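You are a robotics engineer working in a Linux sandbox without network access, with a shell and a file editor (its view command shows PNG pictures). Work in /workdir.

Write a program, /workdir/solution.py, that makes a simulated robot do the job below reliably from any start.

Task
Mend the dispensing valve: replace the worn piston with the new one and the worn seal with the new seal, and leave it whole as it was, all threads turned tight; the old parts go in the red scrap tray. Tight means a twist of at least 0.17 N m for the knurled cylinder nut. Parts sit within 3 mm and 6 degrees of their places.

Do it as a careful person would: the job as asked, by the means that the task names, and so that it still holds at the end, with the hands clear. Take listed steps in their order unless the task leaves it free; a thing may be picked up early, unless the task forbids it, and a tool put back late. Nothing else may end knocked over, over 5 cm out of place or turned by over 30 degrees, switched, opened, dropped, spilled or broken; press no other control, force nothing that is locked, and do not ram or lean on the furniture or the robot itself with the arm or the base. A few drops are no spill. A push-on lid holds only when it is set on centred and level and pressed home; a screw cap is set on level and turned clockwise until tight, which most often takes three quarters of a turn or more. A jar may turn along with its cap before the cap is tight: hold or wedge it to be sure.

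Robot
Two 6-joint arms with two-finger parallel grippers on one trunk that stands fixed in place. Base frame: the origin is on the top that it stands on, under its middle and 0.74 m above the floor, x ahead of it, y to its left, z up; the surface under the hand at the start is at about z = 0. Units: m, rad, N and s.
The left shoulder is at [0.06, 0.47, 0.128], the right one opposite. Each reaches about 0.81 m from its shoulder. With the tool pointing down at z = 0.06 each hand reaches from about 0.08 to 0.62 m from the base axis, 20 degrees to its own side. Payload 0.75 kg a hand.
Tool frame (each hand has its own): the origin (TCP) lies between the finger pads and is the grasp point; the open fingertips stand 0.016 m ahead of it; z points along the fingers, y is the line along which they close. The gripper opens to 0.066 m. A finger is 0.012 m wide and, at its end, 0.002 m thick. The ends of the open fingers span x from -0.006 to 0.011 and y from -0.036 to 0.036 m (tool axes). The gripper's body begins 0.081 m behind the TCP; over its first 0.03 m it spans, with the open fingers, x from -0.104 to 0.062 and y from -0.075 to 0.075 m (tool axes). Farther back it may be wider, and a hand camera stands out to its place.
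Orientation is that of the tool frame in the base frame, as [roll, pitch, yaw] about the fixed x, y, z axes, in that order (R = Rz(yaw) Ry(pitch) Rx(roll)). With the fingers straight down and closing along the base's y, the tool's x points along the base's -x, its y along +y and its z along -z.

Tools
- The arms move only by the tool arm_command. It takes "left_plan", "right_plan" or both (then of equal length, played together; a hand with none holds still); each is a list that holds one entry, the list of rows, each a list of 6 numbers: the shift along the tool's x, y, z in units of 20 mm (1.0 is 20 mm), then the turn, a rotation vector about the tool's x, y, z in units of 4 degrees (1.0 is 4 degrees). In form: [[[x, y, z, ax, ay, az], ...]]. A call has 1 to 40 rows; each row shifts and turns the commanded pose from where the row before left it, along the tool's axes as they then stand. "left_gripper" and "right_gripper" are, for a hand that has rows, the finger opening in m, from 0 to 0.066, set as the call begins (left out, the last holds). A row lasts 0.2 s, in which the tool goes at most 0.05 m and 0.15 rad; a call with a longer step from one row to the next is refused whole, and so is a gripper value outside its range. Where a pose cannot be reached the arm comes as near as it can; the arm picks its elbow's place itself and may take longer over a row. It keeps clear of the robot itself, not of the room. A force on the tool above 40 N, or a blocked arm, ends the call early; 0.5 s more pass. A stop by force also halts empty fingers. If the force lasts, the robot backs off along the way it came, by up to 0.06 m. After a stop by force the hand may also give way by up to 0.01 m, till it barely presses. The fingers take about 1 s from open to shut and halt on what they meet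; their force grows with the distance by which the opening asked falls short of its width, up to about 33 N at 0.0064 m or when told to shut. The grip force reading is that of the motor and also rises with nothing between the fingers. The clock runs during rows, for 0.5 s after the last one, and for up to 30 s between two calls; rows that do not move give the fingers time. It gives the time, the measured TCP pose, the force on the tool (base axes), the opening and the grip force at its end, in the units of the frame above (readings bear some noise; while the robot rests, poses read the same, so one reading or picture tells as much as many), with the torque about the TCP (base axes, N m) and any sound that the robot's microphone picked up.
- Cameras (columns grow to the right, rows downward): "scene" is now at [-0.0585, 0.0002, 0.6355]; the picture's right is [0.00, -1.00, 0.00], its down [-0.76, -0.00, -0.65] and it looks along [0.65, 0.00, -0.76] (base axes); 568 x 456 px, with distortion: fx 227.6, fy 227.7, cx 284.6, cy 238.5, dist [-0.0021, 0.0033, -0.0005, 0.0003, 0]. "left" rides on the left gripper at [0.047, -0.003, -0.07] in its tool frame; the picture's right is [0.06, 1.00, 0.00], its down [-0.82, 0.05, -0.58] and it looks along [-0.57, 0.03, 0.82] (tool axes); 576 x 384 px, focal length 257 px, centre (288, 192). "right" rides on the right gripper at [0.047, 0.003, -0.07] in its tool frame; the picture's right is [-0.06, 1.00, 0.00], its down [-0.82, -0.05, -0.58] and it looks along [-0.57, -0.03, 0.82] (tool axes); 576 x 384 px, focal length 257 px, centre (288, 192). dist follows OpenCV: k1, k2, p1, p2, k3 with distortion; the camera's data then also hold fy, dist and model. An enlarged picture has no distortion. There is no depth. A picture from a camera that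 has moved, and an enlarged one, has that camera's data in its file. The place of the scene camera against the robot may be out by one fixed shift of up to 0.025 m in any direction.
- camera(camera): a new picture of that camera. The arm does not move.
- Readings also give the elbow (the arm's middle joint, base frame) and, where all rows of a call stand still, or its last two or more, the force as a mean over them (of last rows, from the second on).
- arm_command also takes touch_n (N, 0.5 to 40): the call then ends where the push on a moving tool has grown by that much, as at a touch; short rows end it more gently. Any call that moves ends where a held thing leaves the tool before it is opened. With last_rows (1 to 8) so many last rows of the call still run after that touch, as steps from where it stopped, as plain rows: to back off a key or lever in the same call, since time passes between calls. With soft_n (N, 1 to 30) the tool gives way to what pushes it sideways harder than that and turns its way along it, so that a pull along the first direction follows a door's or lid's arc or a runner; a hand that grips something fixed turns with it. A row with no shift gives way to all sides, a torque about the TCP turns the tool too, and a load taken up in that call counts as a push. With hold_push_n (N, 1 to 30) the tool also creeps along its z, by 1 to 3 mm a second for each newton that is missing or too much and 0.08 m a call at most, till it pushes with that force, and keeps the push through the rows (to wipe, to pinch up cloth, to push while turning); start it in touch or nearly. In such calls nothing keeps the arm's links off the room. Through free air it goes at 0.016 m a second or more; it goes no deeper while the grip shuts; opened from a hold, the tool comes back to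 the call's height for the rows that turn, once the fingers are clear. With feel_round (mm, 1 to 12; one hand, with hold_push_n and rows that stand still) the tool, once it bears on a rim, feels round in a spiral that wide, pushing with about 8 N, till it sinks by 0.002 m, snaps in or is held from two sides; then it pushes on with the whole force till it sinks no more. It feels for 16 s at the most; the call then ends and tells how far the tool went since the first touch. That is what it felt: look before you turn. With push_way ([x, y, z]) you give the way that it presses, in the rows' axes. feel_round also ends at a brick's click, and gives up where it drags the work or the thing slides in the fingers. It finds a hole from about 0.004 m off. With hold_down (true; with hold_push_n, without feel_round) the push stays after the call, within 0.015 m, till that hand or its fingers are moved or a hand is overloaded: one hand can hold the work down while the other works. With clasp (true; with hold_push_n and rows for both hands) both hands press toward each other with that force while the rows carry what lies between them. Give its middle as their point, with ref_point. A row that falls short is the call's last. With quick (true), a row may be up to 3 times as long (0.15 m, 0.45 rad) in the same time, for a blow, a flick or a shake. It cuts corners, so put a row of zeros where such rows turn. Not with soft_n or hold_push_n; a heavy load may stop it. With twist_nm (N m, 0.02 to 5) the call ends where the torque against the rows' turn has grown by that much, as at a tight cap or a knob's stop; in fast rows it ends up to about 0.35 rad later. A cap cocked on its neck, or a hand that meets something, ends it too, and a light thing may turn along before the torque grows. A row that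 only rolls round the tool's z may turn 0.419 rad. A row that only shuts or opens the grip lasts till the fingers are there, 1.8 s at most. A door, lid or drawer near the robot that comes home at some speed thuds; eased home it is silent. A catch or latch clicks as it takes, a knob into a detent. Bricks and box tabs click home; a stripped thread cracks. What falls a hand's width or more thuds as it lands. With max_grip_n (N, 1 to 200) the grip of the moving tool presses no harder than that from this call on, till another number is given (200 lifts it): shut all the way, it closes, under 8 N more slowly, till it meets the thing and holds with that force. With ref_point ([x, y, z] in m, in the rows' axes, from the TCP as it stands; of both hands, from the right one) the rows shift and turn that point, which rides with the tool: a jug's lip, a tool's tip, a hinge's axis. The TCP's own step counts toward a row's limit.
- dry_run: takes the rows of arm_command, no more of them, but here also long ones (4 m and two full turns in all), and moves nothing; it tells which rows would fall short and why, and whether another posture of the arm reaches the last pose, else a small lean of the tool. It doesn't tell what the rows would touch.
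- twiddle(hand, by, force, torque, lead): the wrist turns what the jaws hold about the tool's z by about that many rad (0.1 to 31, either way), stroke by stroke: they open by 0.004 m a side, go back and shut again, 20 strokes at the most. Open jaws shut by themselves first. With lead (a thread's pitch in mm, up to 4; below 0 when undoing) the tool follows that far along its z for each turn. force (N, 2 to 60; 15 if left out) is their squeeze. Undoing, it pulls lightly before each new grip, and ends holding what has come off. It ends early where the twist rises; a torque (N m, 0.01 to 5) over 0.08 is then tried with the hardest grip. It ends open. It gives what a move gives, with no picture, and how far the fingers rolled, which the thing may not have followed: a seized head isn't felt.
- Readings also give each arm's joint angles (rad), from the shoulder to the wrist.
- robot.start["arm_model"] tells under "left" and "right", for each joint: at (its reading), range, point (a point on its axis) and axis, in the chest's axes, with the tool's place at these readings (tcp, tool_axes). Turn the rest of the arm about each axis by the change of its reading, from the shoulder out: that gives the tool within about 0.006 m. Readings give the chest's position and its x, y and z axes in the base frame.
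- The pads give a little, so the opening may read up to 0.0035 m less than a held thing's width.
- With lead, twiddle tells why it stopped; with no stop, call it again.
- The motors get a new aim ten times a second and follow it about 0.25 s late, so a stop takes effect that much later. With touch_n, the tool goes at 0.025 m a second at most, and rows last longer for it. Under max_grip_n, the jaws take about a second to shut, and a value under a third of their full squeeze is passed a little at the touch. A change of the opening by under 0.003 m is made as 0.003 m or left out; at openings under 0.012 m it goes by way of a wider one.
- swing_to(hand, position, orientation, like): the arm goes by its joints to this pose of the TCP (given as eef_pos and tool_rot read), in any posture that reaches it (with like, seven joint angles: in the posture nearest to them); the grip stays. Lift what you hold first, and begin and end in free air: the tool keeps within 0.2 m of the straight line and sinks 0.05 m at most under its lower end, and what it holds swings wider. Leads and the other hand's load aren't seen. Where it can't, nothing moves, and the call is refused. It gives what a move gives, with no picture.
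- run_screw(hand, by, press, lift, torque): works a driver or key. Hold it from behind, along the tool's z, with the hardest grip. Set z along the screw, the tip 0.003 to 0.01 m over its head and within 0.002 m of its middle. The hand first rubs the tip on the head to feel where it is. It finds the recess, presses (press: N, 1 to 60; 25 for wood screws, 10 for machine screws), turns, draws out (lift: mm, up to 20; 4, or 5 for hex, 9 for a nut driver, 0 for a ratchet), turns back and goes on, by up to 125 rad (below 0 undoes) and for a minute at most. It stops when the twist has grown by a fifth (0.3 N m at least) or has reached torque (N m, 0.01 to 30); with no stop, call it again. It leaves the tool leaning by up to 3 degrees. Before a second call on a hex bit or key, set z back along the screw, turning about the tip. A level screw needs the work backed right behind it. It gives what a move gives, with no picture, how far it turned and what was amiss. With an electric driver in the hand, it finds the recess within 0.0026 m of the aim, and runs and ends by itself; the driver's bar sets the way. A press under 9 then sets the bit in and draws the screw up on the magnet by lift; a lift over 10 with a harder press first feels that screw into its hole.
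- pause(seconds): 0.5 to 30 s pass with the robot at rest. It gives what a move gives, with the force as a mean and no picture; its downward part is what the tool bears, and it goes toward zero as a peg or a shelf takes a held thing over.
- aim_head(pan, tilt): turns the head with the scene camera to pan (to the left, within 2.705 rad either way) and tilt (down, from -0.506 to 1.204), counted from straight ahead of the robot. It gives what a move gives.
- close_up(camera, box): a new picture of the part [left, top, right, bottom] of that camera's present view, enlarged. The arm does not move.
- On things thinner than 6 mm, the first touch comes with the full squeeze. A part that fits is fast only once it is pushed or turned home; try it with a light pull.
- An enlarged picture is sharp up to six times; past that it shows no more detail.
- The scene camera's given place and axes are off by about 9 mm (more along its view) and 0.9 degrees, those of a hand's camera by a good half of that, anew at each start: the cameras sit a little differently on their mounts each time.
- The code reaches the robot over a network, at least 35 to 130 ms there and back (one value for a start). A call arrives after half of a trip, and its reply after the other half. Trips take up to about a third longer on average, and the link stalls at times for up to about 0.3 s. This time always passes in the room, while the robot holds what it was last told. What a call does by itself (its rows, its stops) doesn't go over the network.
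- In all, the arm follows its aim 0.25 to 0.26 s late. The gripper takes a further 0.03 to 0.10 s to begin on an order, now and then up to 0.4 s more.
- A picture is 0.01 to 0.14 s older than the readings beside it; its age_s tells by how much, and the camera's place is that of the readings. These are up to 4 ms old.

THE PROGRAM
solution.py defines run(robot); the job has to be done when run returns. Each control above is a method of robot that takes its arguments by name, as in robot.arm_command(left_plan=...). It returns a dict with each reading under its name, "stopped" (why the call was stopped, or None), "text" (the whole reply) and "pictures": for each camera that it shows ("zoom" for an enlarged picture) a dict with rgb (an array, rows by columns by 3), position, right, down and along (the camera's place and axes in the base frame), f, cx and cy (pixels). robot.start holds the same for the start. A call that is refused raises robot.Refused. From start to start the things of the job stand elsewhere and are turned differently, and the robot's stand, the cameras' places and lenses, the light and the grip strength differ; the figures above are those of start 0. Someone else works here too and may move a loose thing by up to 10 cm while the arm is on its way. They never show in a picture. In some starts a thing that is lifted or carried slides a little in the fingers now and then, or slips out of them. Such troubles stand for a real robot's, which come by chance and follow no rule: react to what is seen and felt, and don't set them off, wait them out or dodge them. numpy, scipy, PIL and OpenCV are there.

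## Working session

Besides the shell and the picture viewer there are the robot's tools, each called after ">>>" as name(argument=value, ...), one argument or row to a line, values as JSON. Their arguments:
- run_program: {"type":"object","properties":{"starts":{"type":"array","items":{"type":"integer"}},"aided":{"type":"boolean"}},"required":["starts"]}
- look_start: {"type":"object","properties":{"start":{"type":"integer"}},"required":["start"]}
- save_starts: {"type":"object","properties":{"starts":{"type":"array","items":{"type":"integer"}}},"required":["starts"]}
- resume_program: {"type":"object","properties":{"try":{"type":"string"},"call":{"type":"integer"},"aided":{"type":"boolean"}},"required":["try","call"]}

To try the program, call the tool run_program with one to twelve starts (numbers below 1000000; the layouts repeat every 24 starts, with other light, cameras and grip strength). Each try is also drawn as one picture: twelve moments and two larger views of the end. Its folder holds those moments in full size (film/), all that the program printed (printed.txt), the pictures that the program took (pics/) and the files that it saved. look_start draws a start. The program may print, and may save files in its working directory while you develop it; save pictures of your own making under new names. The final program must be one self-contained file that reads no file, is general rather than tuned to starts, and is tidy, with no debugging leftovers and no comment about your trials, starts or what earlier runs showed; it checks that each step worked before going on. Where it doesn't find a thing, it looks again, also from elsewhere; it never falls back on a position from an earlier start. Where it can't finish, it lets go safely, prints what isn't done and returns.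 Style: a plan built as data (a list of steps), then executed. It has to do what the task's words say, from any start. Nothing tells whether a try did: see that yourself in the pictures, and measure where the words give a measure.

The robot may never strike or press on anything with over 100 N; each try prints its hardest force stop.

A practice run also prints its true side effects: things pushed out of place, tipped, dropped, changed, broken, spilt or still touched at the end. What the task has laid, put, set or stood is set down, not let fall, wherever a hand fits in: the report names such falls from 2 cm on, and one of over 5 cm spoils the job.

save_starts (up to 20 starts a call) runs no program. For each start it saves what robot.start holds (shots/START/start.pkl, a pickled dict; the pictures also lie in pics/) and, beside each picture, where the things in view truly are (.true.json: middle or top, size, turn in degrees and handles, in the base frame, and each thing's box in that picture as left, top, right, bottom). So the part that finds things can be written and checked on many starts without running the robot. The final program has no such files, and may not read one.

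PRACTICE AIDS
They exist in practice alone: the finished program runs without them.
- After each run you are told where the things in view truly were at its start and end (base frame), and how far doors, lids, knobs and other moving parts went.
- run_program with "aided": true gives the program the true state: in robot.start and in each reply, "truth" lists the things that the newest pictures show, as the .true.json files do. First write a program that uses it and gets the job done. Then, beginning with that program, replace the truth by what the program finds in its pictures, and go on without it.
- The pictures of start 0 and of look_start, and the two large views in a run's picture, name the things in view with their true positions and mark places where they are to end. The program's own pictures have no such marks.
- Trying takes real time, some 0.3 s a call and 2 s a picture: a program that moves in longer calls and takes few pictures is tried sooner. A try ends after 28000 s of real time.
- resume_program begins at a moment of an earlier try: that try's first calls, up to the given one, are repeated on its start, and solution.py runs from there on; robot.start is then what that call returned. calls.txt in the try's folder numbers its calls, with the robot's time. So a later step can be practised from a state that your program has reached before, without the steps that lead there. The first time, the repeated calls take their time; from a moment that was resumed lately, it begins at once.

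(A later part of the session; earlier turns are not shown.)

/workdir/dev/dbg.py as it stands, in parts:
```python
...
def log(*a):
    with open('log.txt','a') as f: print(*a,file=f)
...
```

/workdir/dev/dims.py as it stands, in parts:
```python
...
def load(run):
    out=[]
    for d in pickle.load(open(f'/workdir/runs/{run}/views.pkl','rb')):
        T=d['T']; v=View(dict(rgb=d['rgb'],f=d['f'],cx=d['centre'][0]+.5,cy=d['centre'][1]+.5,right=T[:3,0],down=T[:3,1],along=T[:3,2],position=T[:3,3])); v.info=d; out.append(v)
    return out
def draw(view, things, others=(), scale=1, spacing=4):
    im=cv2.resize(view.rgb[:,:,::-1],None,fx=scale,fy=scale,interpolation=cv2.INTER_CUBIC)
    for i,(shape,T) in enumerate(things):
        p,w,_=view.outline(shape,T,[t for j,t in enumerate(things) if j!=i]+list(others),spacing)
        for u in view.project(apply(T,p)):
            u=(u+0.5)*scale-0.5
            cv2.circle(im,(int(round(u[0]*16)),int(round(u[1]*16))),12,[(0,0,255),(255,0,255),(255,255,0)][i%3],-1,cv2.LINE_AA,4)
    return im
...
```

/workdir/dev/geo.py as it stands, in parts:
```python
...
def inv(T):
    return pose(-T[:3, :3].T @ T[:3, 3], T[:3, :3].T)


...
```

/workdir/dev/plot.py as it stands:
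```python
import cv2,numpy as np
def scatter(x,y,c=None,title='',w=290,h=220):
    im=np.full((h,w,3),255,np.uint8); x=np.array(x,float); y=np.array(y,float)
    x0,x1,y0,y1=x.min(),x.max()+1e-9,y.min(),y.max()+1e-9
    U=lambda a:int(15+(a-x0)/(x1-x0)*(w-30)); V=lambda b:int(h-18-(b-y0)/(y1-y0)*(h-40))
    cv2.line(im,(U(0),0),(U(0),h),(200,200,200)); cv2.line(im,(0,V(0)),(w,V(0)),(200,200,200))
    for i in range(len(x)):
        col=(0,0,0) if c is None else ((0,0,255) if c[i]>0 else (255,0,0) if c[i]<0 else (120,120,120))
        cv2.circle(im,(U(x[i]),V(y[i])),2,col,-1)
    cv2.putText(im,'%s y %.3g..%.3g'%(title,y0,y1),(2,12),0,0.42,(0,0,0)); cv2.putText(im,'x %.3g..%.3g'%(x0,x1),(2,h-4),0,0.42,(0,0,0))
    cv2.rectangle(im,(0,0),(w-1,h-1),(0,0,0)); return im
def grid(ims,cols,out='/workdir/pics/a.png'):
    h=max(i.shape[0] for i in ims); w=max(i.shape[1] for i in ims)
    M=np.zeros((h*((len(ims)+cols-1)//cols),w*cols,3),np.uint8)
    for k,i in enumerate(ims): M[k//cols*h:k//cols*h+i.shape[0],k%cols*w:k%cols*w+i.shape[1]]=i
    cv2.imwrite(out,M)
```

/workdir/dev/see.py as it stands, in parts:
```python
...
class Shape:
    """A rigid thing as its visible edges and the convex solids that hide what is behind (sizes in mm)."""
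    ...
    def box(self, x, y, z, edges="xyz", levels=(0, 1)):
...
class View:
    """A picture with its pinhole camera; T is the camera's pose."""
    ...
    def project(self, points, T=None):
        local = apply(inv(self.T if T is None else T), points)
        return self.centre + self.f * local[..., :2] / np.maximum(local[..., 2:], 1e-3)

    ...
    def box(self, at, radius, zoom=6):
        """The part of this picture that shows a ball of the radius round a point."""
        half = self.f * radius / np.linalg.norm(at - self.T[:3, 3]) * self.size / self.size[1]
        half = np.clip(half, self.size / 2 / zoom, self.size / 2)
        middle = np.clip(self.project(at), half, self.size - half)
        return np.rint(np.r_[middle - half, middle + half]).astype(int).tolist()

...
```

>>> run_program(
  starts=[0,5,6,9,13,18],
  aided=true,
)

```text
start 0: the program ran to its end; ended at 1 s after 6 calls; force stops 0; side effects: none; picture: runs/017_start0/film.png
truly, at the start (base frame, m): new seal middle [0.4, 0.055, 0.011], turned -91.0 degrees; new piston middle [0.194, -0.207, 0.024], turned -102.0 degrees; blue air cylinder middle [0.3, 0.05, 0.098], turned -90.0 degrees; knurled cylinder nut middle [0.3, 0.079, 0.131], turned -90.0 degrees; knurled cylinder nut middle [0.3, 0.021, 0.131], turned -90.0 degrees; scrap top [0.3, 0.315, 0.004], turned -90.0 degrees; red scrap tray middle [0.3, 0.315, 0.014], turned -90.0 degrees; black valve coil middle [0.251, -0.385, 0.016], turned -90.0 degrees; blue valve coil middle [0.343, -0.385, 0.016], turned -90.0 degrees; manifold bar middle [0.272, -0.6, 0.035], turned -90.0 degrees; knurled coil nut middle [0.435, -0.466, 0.007], turned -90.0 degrees; blue valve coil middle [0.251, -0.323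, 0.016], turned -90.0 degrees; black valve coil middle [0.343, -0.323, 0.016], turned -90.0 degrees; knurled coil nut middle [0.435, -0.408, 0.007], turned -90.0 degrees; knurled coil nut middle [0.435, -0.35, 0.007], turned -90.0 degrees; valve leaflet middle [0.616, 0.097, 0.133], turned -90.0 degrees
truly, at the end (base frame, m): new seal middle [0.4, 0.055, 0.011], turned -91.0 degrees; new piston middle [0.194, -0.207, 0.024], turned -102.0 degrees; blue air cylinder middle [0.3, 0.05, 0.098], turned -90.0 degrees; knurled cylinder nut middle [0.3, 0.079, 0.131], turned -90.0 degrees; knurled cylinder nut middle [0.3, 0.021, 0.131], turned -90.0 degrees; scrap top [0.3, 0.315, 0.004], turned -90.0 degrees; red scrap tray middle [0.3, 0.315, 0.014], turned -90.0 degrees; black valve coil middle [0.251, -0.385, 0.016], turned -90.0 degrees; blue valve coil middle [0.343, -0.385, 0.016], turned -90.0 degrees; manifold bar middle [0.272, -0.6, 0.035], turned -90.0 degrees; knurled coil nut middle [0.435, -0.466, 0.007], turned -90.0 degrees; blue valve coil middle [0.251, -0.323, 0.016], turned -90.0 degrees; black valve coil middle [0.343, -0.323, 0.016], turned -90.0 degrees; knurled coil nut middle [0.435, -0.408, 0.007], turned -90.0 degrees; knurled coil nut middle [0.435, -0.35, 0.007], turned -90.0 degrees; valve leaflet middle [0.616, 0.097, 0.133], turned -90.0 degrees

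start 5: the program ran to its end; ended at 2 s after 6 calls; force stops 0; side effects: none; picture: runs/017_start5/film.png
truly, at the start (base frame, m): new seal middle [0.195, 0.091, 0.011], turned 108.0 degrees; new piston middle [0.481, -0.107, 0.029], turned -14.0 degrees; blue air cylinder middle [0.3, 0.05, 0.098], turned -90.0 degrees; knurled cylinder nut middle [0.3, 0.079, 0.131], turned -90.0 degrees; knurled cylinder nut middle [0.3, 0.021, 0.131], turned -90.0 degrees; scrap top [0.3, 0.315, 0.004], turned -90.0 degrees; black valve coil middle [0.251, -0.385, 0.016], turned -90.0 degrees; blue valve coil middle [0.343, -0.385, 0.016], turned -90.0 degrees; manifold bar middle [0.272, -0.6, 0.035], turned -90.0 degrees; red scrap tray middle [0.3, 0.315, 0.014], turned -90.0 degrees; knurled coil nut middle [0.435, -0.466, 0.007], turned -90.0 degrees; blue valve coil middle [0.251, -0.323, 0.016], turned -90.0 degrees; black valve coil middle [0.343, -0.323, 0.016], turned -90.0 degrees; knurled coil nut middle [0.435, -0.408, 0.007], turned -90.0 degrees; knurled coil nut middle [0.435, -0.35, 0.007], turned -90.0 degrees; valve leaflet middle [0.55, 0.152, 0.133], turned -90.0 degrees
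truly, at the end (base frame, m): new seal middle [0.195, 0.091, 0.011], turned 108.0 degrees; new piston middle [0.481, -0.107, 0.029], turned -14.0 degrees; blue air cylinder middle [0.3, 0.05, 0.098], turned -90.0 degrees; knurled cylinder nut middle [0.3, 0.079, 0.131], turned -90.0 degrees; knurled cylinder nut middle [0.3, 0.021, 0.131], turned -90.0 degrees; scrap top [0.3, 0.315, 0.004], turned -90.0 degrees; black valve coil middle [0.251, -0.385, 0.016], turned -90.0 degrees; blue valve coil middle [0.343, -0.385, 0.016], turned -90.0 degrees; red scrap tray middle [0.3, 0.315, 0.014], turned -90.0 degrees; manifold bar middle [0.272, -0.6, 0.035], turned -90.0 degrees; knurled coil nut middle [0.435, -0.466, 0.007], turned -90.0 degrees; blue valve coil middle [0.251, -0.323, 0.016], turned -90.0 degrees; black valve coil middle [0.343, -0.323, 0.016], turned -90.0 degrees; knurled coil nut middle [0.435, -0.408, 0.007], turned -90.0 degrees; knurled coil nut middle [0.435, -0.35, 0.007], turned -90.0 degrees; valve leaflet middle [0.55, 0.152, 0.133], turned -90.0 degrees

start 6: the program ran to its end; ended at 2 s after 7 calls; force stops 0; side effects: none; picture: runs/017_start6/film.png
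truly, at the start (base frame, m): new seal middle [0.412, 0.054, 0.011], turned 123.0 degrees; new piston middle [0.179, -0.05, 0.017], turned 34.0 degrees; blue air cylinder middle [0.3, 0.05, 0.098], turned -90.0 degrees; knurled cylinder nut middle [0.3, 0.079, 0.131], turned -90.0 degrees; knurled cylinder nut middle [0.3, 0.021, 0.131], turned -90.0 degrees; scrap top [0.3, 0.315, 0.004], turned -90.0 degrees; piston holder middle [0.4, -0.085, 0.019], turned -90.0 degrees; red scrap tray middle [0.3, 0.315, 0.014], turned -90.0 degrees; valve leaflet middle [0.566, 0.016, 0.133], turned -97.0 degrees; blue valve coil middle [0.251, -0.323, 0.016], turned -90.0 degrees; black valve coil middle [0.343, -0.323, 0.016], turned -90.0 degrees; black valve coil middle [0.251, -0.385, 0.016], turned -90.0 degrees; knurled coil nut middle [0.435, -0.35, 0.007], turned -90.0 degrees; blue valve coil middle [0.343, -0.385, 0.016], turned -90.0 degrees
truly, at the end (base frame, m): new seal middle [0.412, 0.054, 0.011], turned 123.0 degrees; new piston middle [0.179, -0.05, 0.017], turned 34.0 degrees; blue air cylinder middle [0.3, 0.05, 0.098], turned -90.0 degrees; knurled cylinder nut middle [0.3, 0.079, 0.131], turned -90.0 degrees; knurled cylinder nut middle [0.3, 0.021, 0.131], turned -90.0 degrees; scrap top [0.3, 0.315, 0.004], turned -90.0 degrees; piston holder middle [0.4, -0.085, 0.019], turned -90.0 degrees; red scrap tray middle [0.3, 0.315, 0.014], turned -90.0 degrees; valve leaflet middle [0.566, 0.016, 0.133], turned -97.0 degrees; blue valve coil middle [0.251, -0.323, 0.016], turned -90.0 degrees; black valve coil middle [0.343, -0.323, 0.016], turned -90.0 degrees; black valve coil middle [0.251, -0.385, 0.016], turned -90.0 degrees; knurled coil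 nut middle [0.435, -0.35, 0.007], turned -90.0 degrees; blue valve coil middle [0.343, -0.385, 0.016], turned -90.0 degrees

start 9: the program ran to its end; ended at 2 s after 6 calls; force stops 0; side effects: none; picture: runs/017_start9/film.png
truly, at the start (base frame, m): new seal middle [0.222, 0.202, 0.011], turned 42.0 degrees; new piston middle [0.275, 0.013, 0.024], turned 100.0 degrees; blue air cylinder middle [0.25, 0.1, 0.098], turned -90.0 degrees; knurled cylinder nut middle [0.25, 0.129, 0.131], turned -90.0 degrees; knurled cylinder nut middle [0.25, 0.071, 0.131], turned -90.0 degrees; scrap top [0.25, 0.365, 0.004], turned -90.0 degrees; red scrap tray middle [0.25, 0.365, 0.014], turned -90.0 degrees; manifold bar middle [0.222, -0.55, 0.035], turned -90.0 degrees; knurled coil nut middle [0.385, -0.416, 0.007], turned -90.0 degrees; blue valve coil middle [0.293, -0.335, 0.016], turned -90.0 degrees; knurled coil nut middle [0.385, -0.358, 0.007], turned -90.0 degrees; black valve coil middle [0.201, -0.335, 0.016], turned -90.0 degrees; valve island leaflet middle [0.559, -0.55, 0.133], turned -90.0 degrees; black valve coil middle [0.293, -0.273, 0.016], turned -90.0 degrees; knurled coil nut middle [0.385, -0.3, 0.007], turned -90.0 degrees; blue valve coil middle [0.201, -0.273, 0.016], turned -90.0 degrees
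truly, at the end (base frame, m): new seal middle [0.222, 0.202, 0.011], turned 42.0 degrees; new piston middle [0.275, 0.013, 0.024], turned 100.0 degrees; blue air cylinder middle [0.25, 0.1, 0.098], turned -90.0 degrees; knurled cylinder nut middle [0.25, 0.129, 0.131], turned -90.0 degrees; knurled cylinder nut middle [0.25, 0.071, 0.131], turned -90.0 degrees; scrap top [0.25, 0.365, 0.004], turned -90.0 degrees; red scrap tray middle [0.25, 0.365, 0.014], turned -90.0 degrees; manifold bar middle [0.222, -0.55, 0.035], turned -90.0 degrees; knurled coil nut middle [0.385, -0.416, 0.007], turned -90.0 degrees; blue valve coil middle [0.293, -0.335, 0.016], turned -90.0 degrees; knurled coil nut middle [0.385, -0.358, 0.007], turned -90.0 degrees; black valve coil middle [0.201, -0.335, 0.016], turned -90.0 degrees; valve island leaflet middle [0.559, -0.55, 0.133], turned -90.0 degrees; black valve coil middle [0.293, -0.273, 0.016], turned -90.0 degrees; knurled coil nut middle [0.385, -0.3, 0.007], turned -90.0 degrees; blue valve coil middle [0.201, -0.273, 0.016], turned -90.0 degrees

start 13: the program ran to its end; ended at 2 s after 6 calls; force stops 0; side effects: none; picture: runs/017_start13/film.png
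truly, at the start (base frame, m): new seal middle [0.218, -0.111, 0.011], turned 100.0 degrees; new piston middle [0.174, -0.007, 0.025], turned -124.0 degrees; blue air cylinder middle [0.3, 0.15, 0.098], turned -90.0 degrees; knurled cylinder nut middle [0.3, 0.179, 0.131], turned -90.0 degrees; knurled cylinder nut middle [0.3, 0.121, 0.131], turned -90.0 degrees; scrap top [0.3, 0.415, 0.004], turned -90.0 degrees; red scrap tray middle [0.3, 0.415, 0.014], turned -90.0 degrees; valve leaflet middle [0.592, 0.304, 0.133], turned -90.0 degrees; manifold bar middle [0.272, -0.5, 0.035], turned -90.0 degrees; knurled coil nut middle [0.435, -0.366, 0.007], turned -90.0 degrees; black valve coil middle [0.251, -0.285, 0.016], turned -90.0 degrees; blue valve coil middle [0.343, -0.285, 0.016], turned -90.0 degrees; knurled coil nut middle [0.435, -0.308, 0.007], turned -90.0 degrees; valve island leaflet middle [0.609, -0.5, 0.133], turned -90.0 degrees; blue valve coil middle [0.251, -0.223, 0.016], turned -90.0 degrees; black valve coil middle [0.343, -0.223, 0.016], turned -90.0 degrees
truly, at the end (base frame, m): new seal middle [0.218, -0.111, 0.011], turned 100.0 degrees; new piston middle [0.174, -0.007, 0.025], turned -124.0 degrees; blue air cylinder middle [0.3, 0.15, 0.098], turned -90.0 degrees; knurled cylinder nut middle [0.3, 0.179, 0.131], turned -90.0 degrees; knurled cylinder nut middle [0.3, 0.121, 0.131], turned -90.0 degrees; scrap top [0.3, 0.415, 0.004], turned -90.0 degrees; red scrap tray middle [0.3, 0.415, 0.014], turned -90.0 degrees; valve leaflet middle [0.592, 0.304, 0.133], turned -90.0 degrees; manifold bar middle [0.272, -0.5, 0.035], turned -90.0 degrees; knurled coil nut middle [0.435, -0.366, 0.007], turned -90.0 degrees; black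 valve coil middle [0.251, -0.285, 0.016], turned -90.0 degrees; blue valve coil middle [0.343, -0.285, 0.016], turned -90.0 degrees; knurled coil nut middle [0.435, -0.308, 0.007], turned -90.0 degrees; valve island leaflet middle [0.609, -0.5, 0.133], turned -90.0 degrees; blue valve coil middle [0.251, -0.223, 0.016], turned -90.0 degrees; black valve coil middle [0.343, -0.223, 0.016], turned -90.0 degrees

start 18: the program ran to its end; ended at 1 s after 6 calls; force stops 0; side effects: none; picture: runs/017_start18/film.png
truly, at the start (base frame, m): new seal middle [0.343, 0.169, 0.011], turned -150.0 degrees; new piston middle [0.484, -0.095, 0.029], turned 29.0 degrees; blue air cylinder middle [0.3, 0.05, 0.098], turned -90.0 degrees; knurled cylinder nut middle [0.3, 0.079, 0.131], turned -90.0 degrees; knurled cylinder nut middle [0.3, 0.021, 0.131], turned -90.0 degrees; scrap top [0.3, 0.315, 0.004], turned -90.0 degrees; red scrap tray middle [0.3, 0.315, 0.014], turned -90.0 degrees; valve leaflet middle [0.524, 0.186, 0.133], turned -85.0 degrees; black valve coil middle [0.251, -0.385, 0.016], turned -90.0 degrees; blue valve coil middle [0.343, -0.385, 0.016], turned -90.0 degrees; manifold bar middle [0.272, -0.6, 0.035], turned -90.0 degrees; knurled coil nut middle [0.435, -0.466, 0.007], turned -90.0 degrees; blue valve coil middle [0.251, -0.323, 0.016], turned -90.0 degrees; black valve coil middle [0.343, -0.323, 0.016], turned -90.0 degrees; knurled coil nut middle [0.435, -0.408, 0.007], turned -90.0 degrees; knurled coil nut middle [0.435, -0.35, 0.007], turned -90.0 degrees
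truly, at the end (base frame, m): new seal middle [0.343, 0.169, 0.011], turned -150.0 degrees; new piston middle [0.484, -0.095, 0.029], turned 29.0 degrees; blue air cylinder middle [0.3, 0.05, 0.098], turned -90.0 degrees; knurled cylinder nut middle [0.3, 0.079, 0.131], turned -90.0 degrees; knurled cylinder nut middle [0.3, 0.021, 0.131], turned -90.0 degrees; scrap top [0.3, 0.315, 0.004], turned -90.0 degrees; red scrap tray middle [0.3, 0.315, 0.014], turned -90.0 degrees; valve leaflet middle [0.524, 0.186, 0.133], turned -85.0 degrees; black valve coil middle [0.251, -0.385, 0.016], turned -90.0 degrees; blue valve coil middle [0.343, -0.385, 0.016], turned -90.0 degrees; manifold bar middle [0.272, -0.6, 0.035], turned -90.0 degrees; knurled coil nut middle [0.435, -0.466, 0.007], turned -90.0 degrees; blue valve coil middle [0.251, -0.323, 0.016], turned -90.0 degrees; black valve coil middle [0.343, -0.323, 0.016], turned -90.0 degrees; knurled coil nut middle [0.435, -0.408, 0.007], turned -90.0 degrees; knurled coil nut middle [0.435, -0.35, 0.007], turned -90.0 degrees
```

```bash
cd /workdir/dev; python3 - <<'E'
from plot import *
import pickle
S=[pickle.load(open(f'../runs/017_start{s}/scene.pkl','rb')) for s in (0,5,6,9,13,18)]
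grid([d['wide']['rgb'][:,:,::-1] for d in S],3)
grid([d[n]['rgb'][128:328,184:384,::-1] for n in ('new piston','new seal') for d in S]+[cv2.resize(d['blue air cylinder']['rgb'][28:428,84:484,::-1],(200,200),interpolation=cv2.INTER_AREA) for d in S],6,'/workdir/pics/b.png')
print([(round(d['wide']['f']),round(d['new seal']['f']),d['new seal']['rgb'].shape) for d in S])
E
```

```text
[(228, 1357, (453, 568, 3)), (258, 1535, (453, 568, 3)), (235, 1402, (453, 568, 3)), (261, 1554, (453, 568, 3)), (280, 1667, (453, 568, 3)), (276, 1643, (453, 568, 3))]
```

View /workdir/pics/a.png

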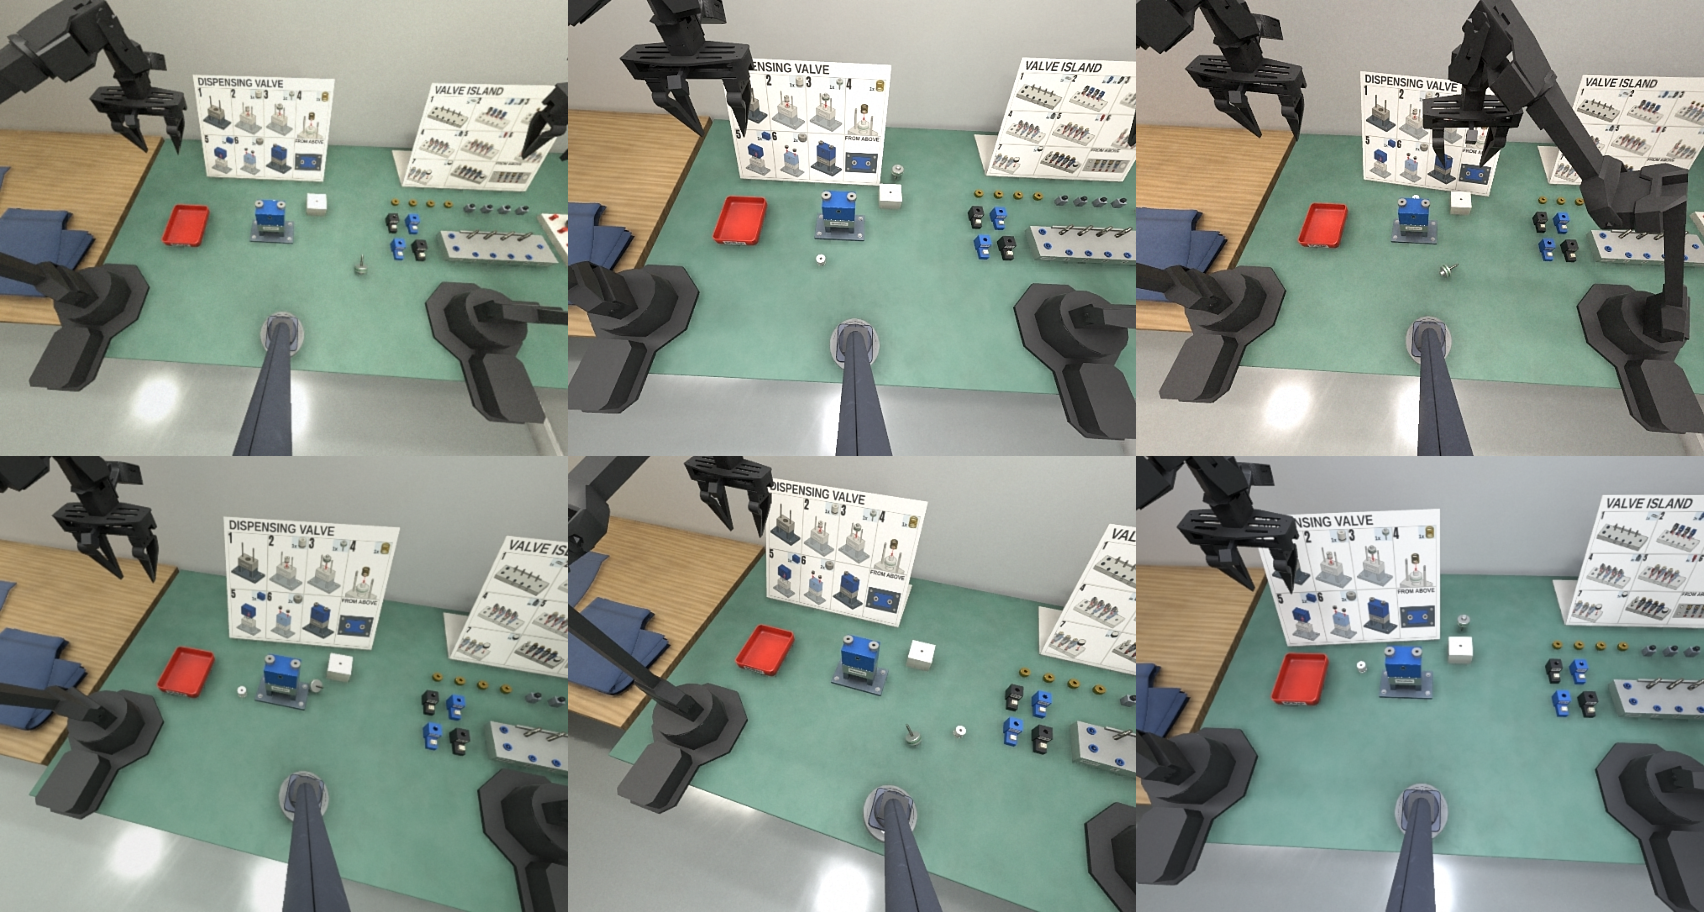

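View /workdir/pics/b.png

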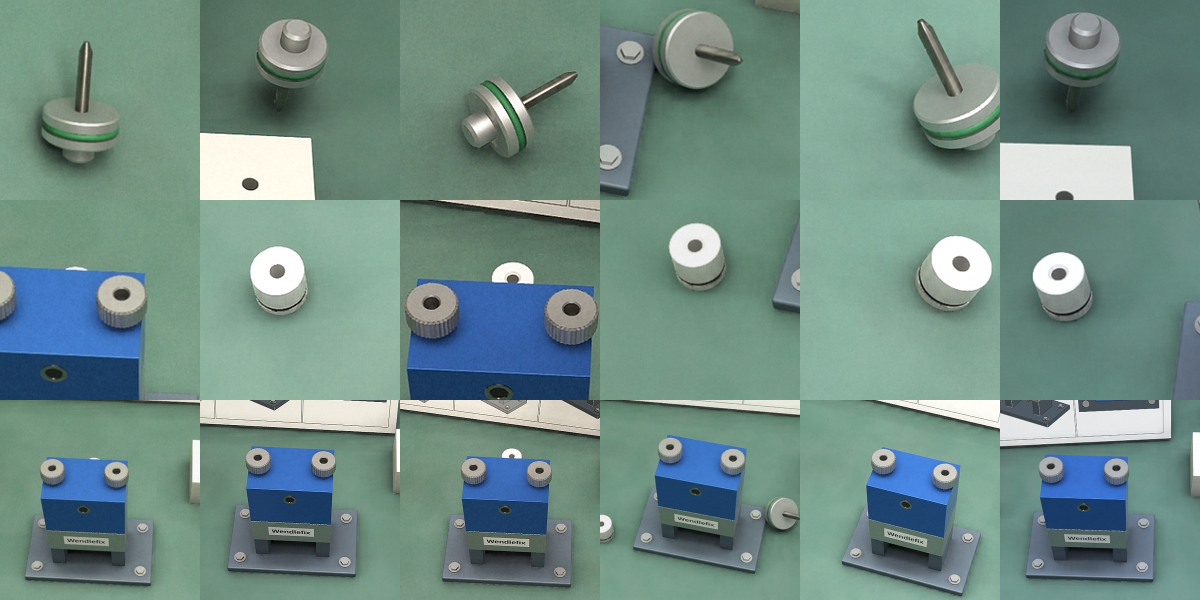

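```bash
cd /workdir/dev; python3 - <<'E'
from dims import *
import json,glob
def tint(rgb):
    l=np.log(rgb+10.0); return l[...,::2]-l[...,1:2]
def white(v):
    t=tint(v.smooth); g=(t[...,0]<-0.15)&(t[...,1]<-0.03); return np.median(t[g],0)
print('mat',np.array([[white(View(pickle.load(open(f'../shots/{s}/start.pkl','rb'))['pictures'][c])) for c in ('scene','left')] for s in range(24)]).reshape(-1,2).T)
def stat(v,name,at,r,w):
    m=np.zeros(v.rgb.shape[:2],np.uint8); cv2.circle(m,tuple(np.rint(v.project(np.array(at))).astype(int).tolist()),int(r*v.f/np.linalg.norm(at-v.T[:3,3])),1,-1)
    t=tint(v.smooth)[m>0]-w; print(name,'tint-mat',np.percentile(t,[15,50,85],axis=0).T.ravel(),'lum',np.percentile(v.smooth[m>0].max(1),[15,50,85]))
A=load('015_start1'); B=load('016_start1')
stat(A[6],'nut',[-.14,.09,.012],.009,white(A[6])); stat(A[17],'cyl',[.1,.12,.05],.02,white(A[17])); stat(B[8],'spring',[-.1,.05,.015],.01,white(B[8]))
stat(B[12],'wpiston',[0,0,.095],.015,white(B[12])); stat(B[17],'wpistonR',[0,0,.092],.012,white(B[17])); stat(B[31],'wseal',[0,0,.08],.009,white(B[31])); stat(B[46],'wsealR',[0,0,.15],.008,white(B[46]))
for s in (0,5,13,18):
    d=pickle.load(open(f'../runs/017_start{s}/scene.pkl','rb')); v=View(d['wide']); w=white(v)
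    for n,r in (('blue air cylinder',.015),('red scrap tray',.04)): stat(View(d[n]),n,np.array(d['truth'][n]['centre']),r,w)
for t in json.load(open(glob.glob('../shots/18/pics/*scene.true.json')[0])):
    if 'leaf' in t['name'] or 'tray' in t['name']: print(t)
V=load('014_start1'); v=V[4]
C=pickle.load(open('../runs/014_start1/calls.pkl','rb')); T=V[3].T@inv(V[3].info['mount'])
hand=Shape().box((-104,62),(-30,30),(-111,-81)).box((-40,35),(-75,75),(-111,-81)).box((30,64),(-22,22),(-90,-58)).box((-50,50),(-50,50),(-240,-111)); hand.solids=[]
cv2.imwrite('../pics/a.png',draw(v,[(hand,T)],scale=2.2,spacing=3)[380:,350:1100])
E
```

```text
mat [[-0.23 -0.22 -0.22 -0.26 -0.25 -0.26 -0.2  -0.2  -0.23 -0.26 -0.22 -0.28 -0.21 -0.18 -0.21 -0.23 -0.25 -0.29 -0.26 -0.25 -0.23 -0.18 -0.21 -0.26 -0.19 -0.19 -0.24 -0.2  -0.25 -0.18 -0.23 -0.22
  -0.23 -0.23 -0.21 -0.24 -0.27 -0.27 -0.23 -0.28 -0.19 -0.22 -0.2  -0.22 -0.18 -0.21 -0.22 -0.18]
 [-0.14 -0.15 -0.15 -0.13 -0.14 -0.15 -0.17 -0.2  -0.14 -0.12 -0.11 -0.1  -0.13 -0.15 -0.15 -0.17 -0.09 -0.1  -0.12 -0.13 -0.13 -0.19 -0.17 -0.13 -0.12 -0.11 -0.1  -0.14 -0.13 -0.17 -0.11 -0.14
  -0.12 -0.15 -0.14 -0.1  -0.05 -0.06 -0.09 -0.07 -0.14 -0.15 -0.13 -0.12 -0.14 -0.13 -0.1  -0.13]]
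nut tint-mat [0.22 0.23 0.24 0.04 0.06 0.07] lum [ 93.34 209.22 249.63]
cyl tint-mat [-0.28 -0.27 -0.26  0.56  0.59  0.61] lum [186.14 206.45 241.46]
spring tint-mat [ 0.06  0.38  0.42 -0.92 -0.61 -0.02] lum [ 49.36 114.83 206.97]
wpiston tint-mat [ 0.31  0.32  0.33 -0.04 -0.02 -0.01] lum [ 65.37 110.52 127.78]
wpistonR tint-mat [ 0.27  0.3   0.31 -0.06 -0.04 -0.01] lum [ 60.52  83.45 147.2 ]
wseal tint-mat [ 0.51  0.52  0.6  -0.51 -0.27 -0.24] lum [ 71.97 165.62 173.33]
wsealR tint-mat [ 0.44  0.45  0.46 -0.32 -0.29 -0.26] lum [43.43 53.67 61.27]
blue air cylinder tint-mat [-0.45 -0.34 -0.32  0.56  0.59  0.62] lum [ 97.93 169.45 204.94]
red scrap tray tint-mat [ 1.26  1.31  1.33 -0.12 -0.1  -0.07] lum [196.66 206.58 212.99]
blue air cylinder tint-mat [-0.45 -0.43 -0.3   0.55  0.58  0.6 ] lum [ 96.75  98.87 178.98]
red scrap tray tint-mat [ 1.23  1.26  1.3  -0.12 -0.09 -0.08] lum [230.71 246.   251.87]
blue air cylinder tint-mat [-0.45 -0.42 -0.24  0.48  0.56  0.6 ] lum [104.73 112.62 225.93]
red scrap tray tint-mat [ 1.24  1.26  1.29 -0.11 -0.09 -0.06] lum [212.25 241.78 247.18]
blue air cylinder tint-mat [-0.44 -0.41 -0.32  0.56  0.58  0.62] lum [105.4  107.75 213.09]
red scrap tray tint-mat [ 1.27  1.29  1.33 -0.1  -0.08 -0.07] lum [196.15 205.97 211.39]Traceback (most recent call last):
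  File "<stdin>", line 18, in <module>
TypeError: string indices must be integers, not 'str'
```

View /workdir/pics/a.png

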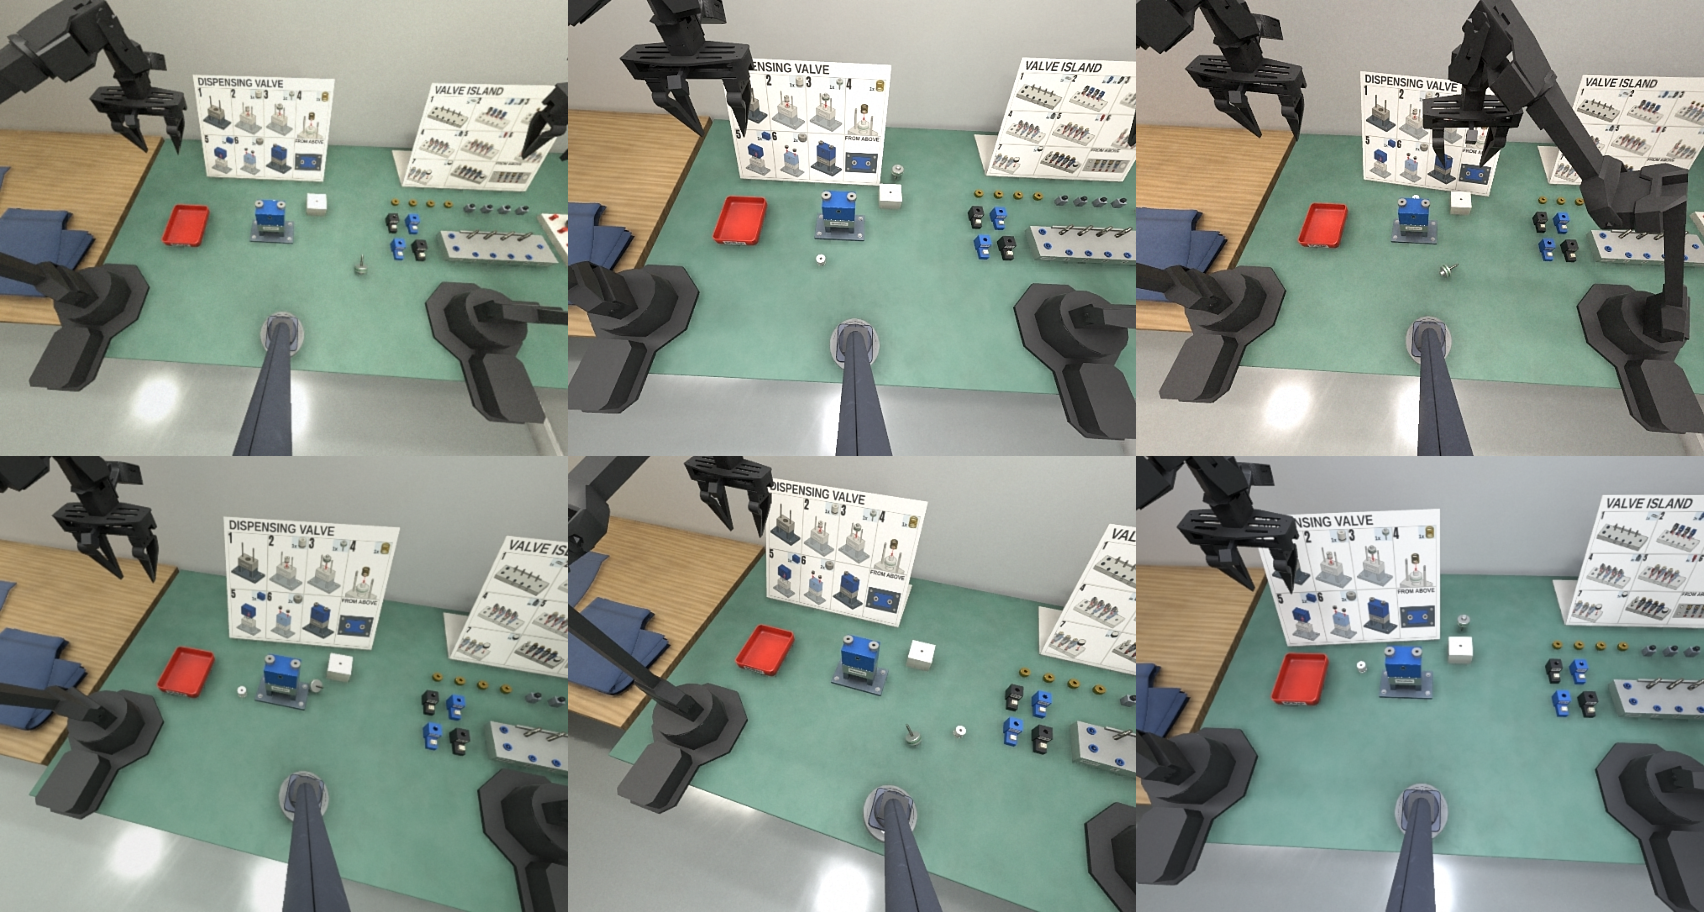

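```bash
cd /workdir; ls; ls dev runs; wc -l dev/*.py
```

```text
base0.py
dev
mont.py
pics
runs
shots
solution.py
start0
dev:
arm.py
build.py
bundle.py
cal0.pkl
cal2.pkl
cal8.pkl
dbg.py
dims.py
e1.py
e2.py
e3.py
e4.py
e5.py
e6.py
geo.py
kin.py
model.py
plot.py
poses.pkl
rec.py
see.py
t1.py
t2.py
t3.py
t4.py
t4b.py
t5.py
t6.py
t7.py
t8.py
t9.py
vis.py

runs:
003_start1
004_start0
005_start1
005_start2
005_start5
005_start6
006_start0
007_start0
007_start2
007_start8
008_start2
008_start8
009_start1
010_start1
011_start1
012_start1
013_start1
013_start4
014_start1
014_start4
015_start1
016_start1
017_start0
017_start13
017_start18
017_start5
017_start6
017_start9
  245 dev/arm.py
   10 dev/build.py
   47 dev/bundle.py
   48 dev/dbg.py
   44 dev/dims.py
   27 dev/e1.py
   43 dev/e2.py
   73 dev/e3.py
   12 dev/e4.py
   63 dev/e5.py
   10 dev/e6.py
   72 dev/geo.py
   36 dev/kin.py
   41 dev/model.py
   16 dev/plot.py
   15 dev/rec.py
  238 dev/see.py
   33 dev/t1.py
   22 dev/t2.py
   10 dev/t3.py
   48 dev/t4.py
    3 dev/t4b.py
   45 dev/t5.py
   26 dev/t6.py
   10 dev/t7.py
   17 dev/t8.py
   23 dev/t9.py
  206 dev/vis.py
 1483 total
```

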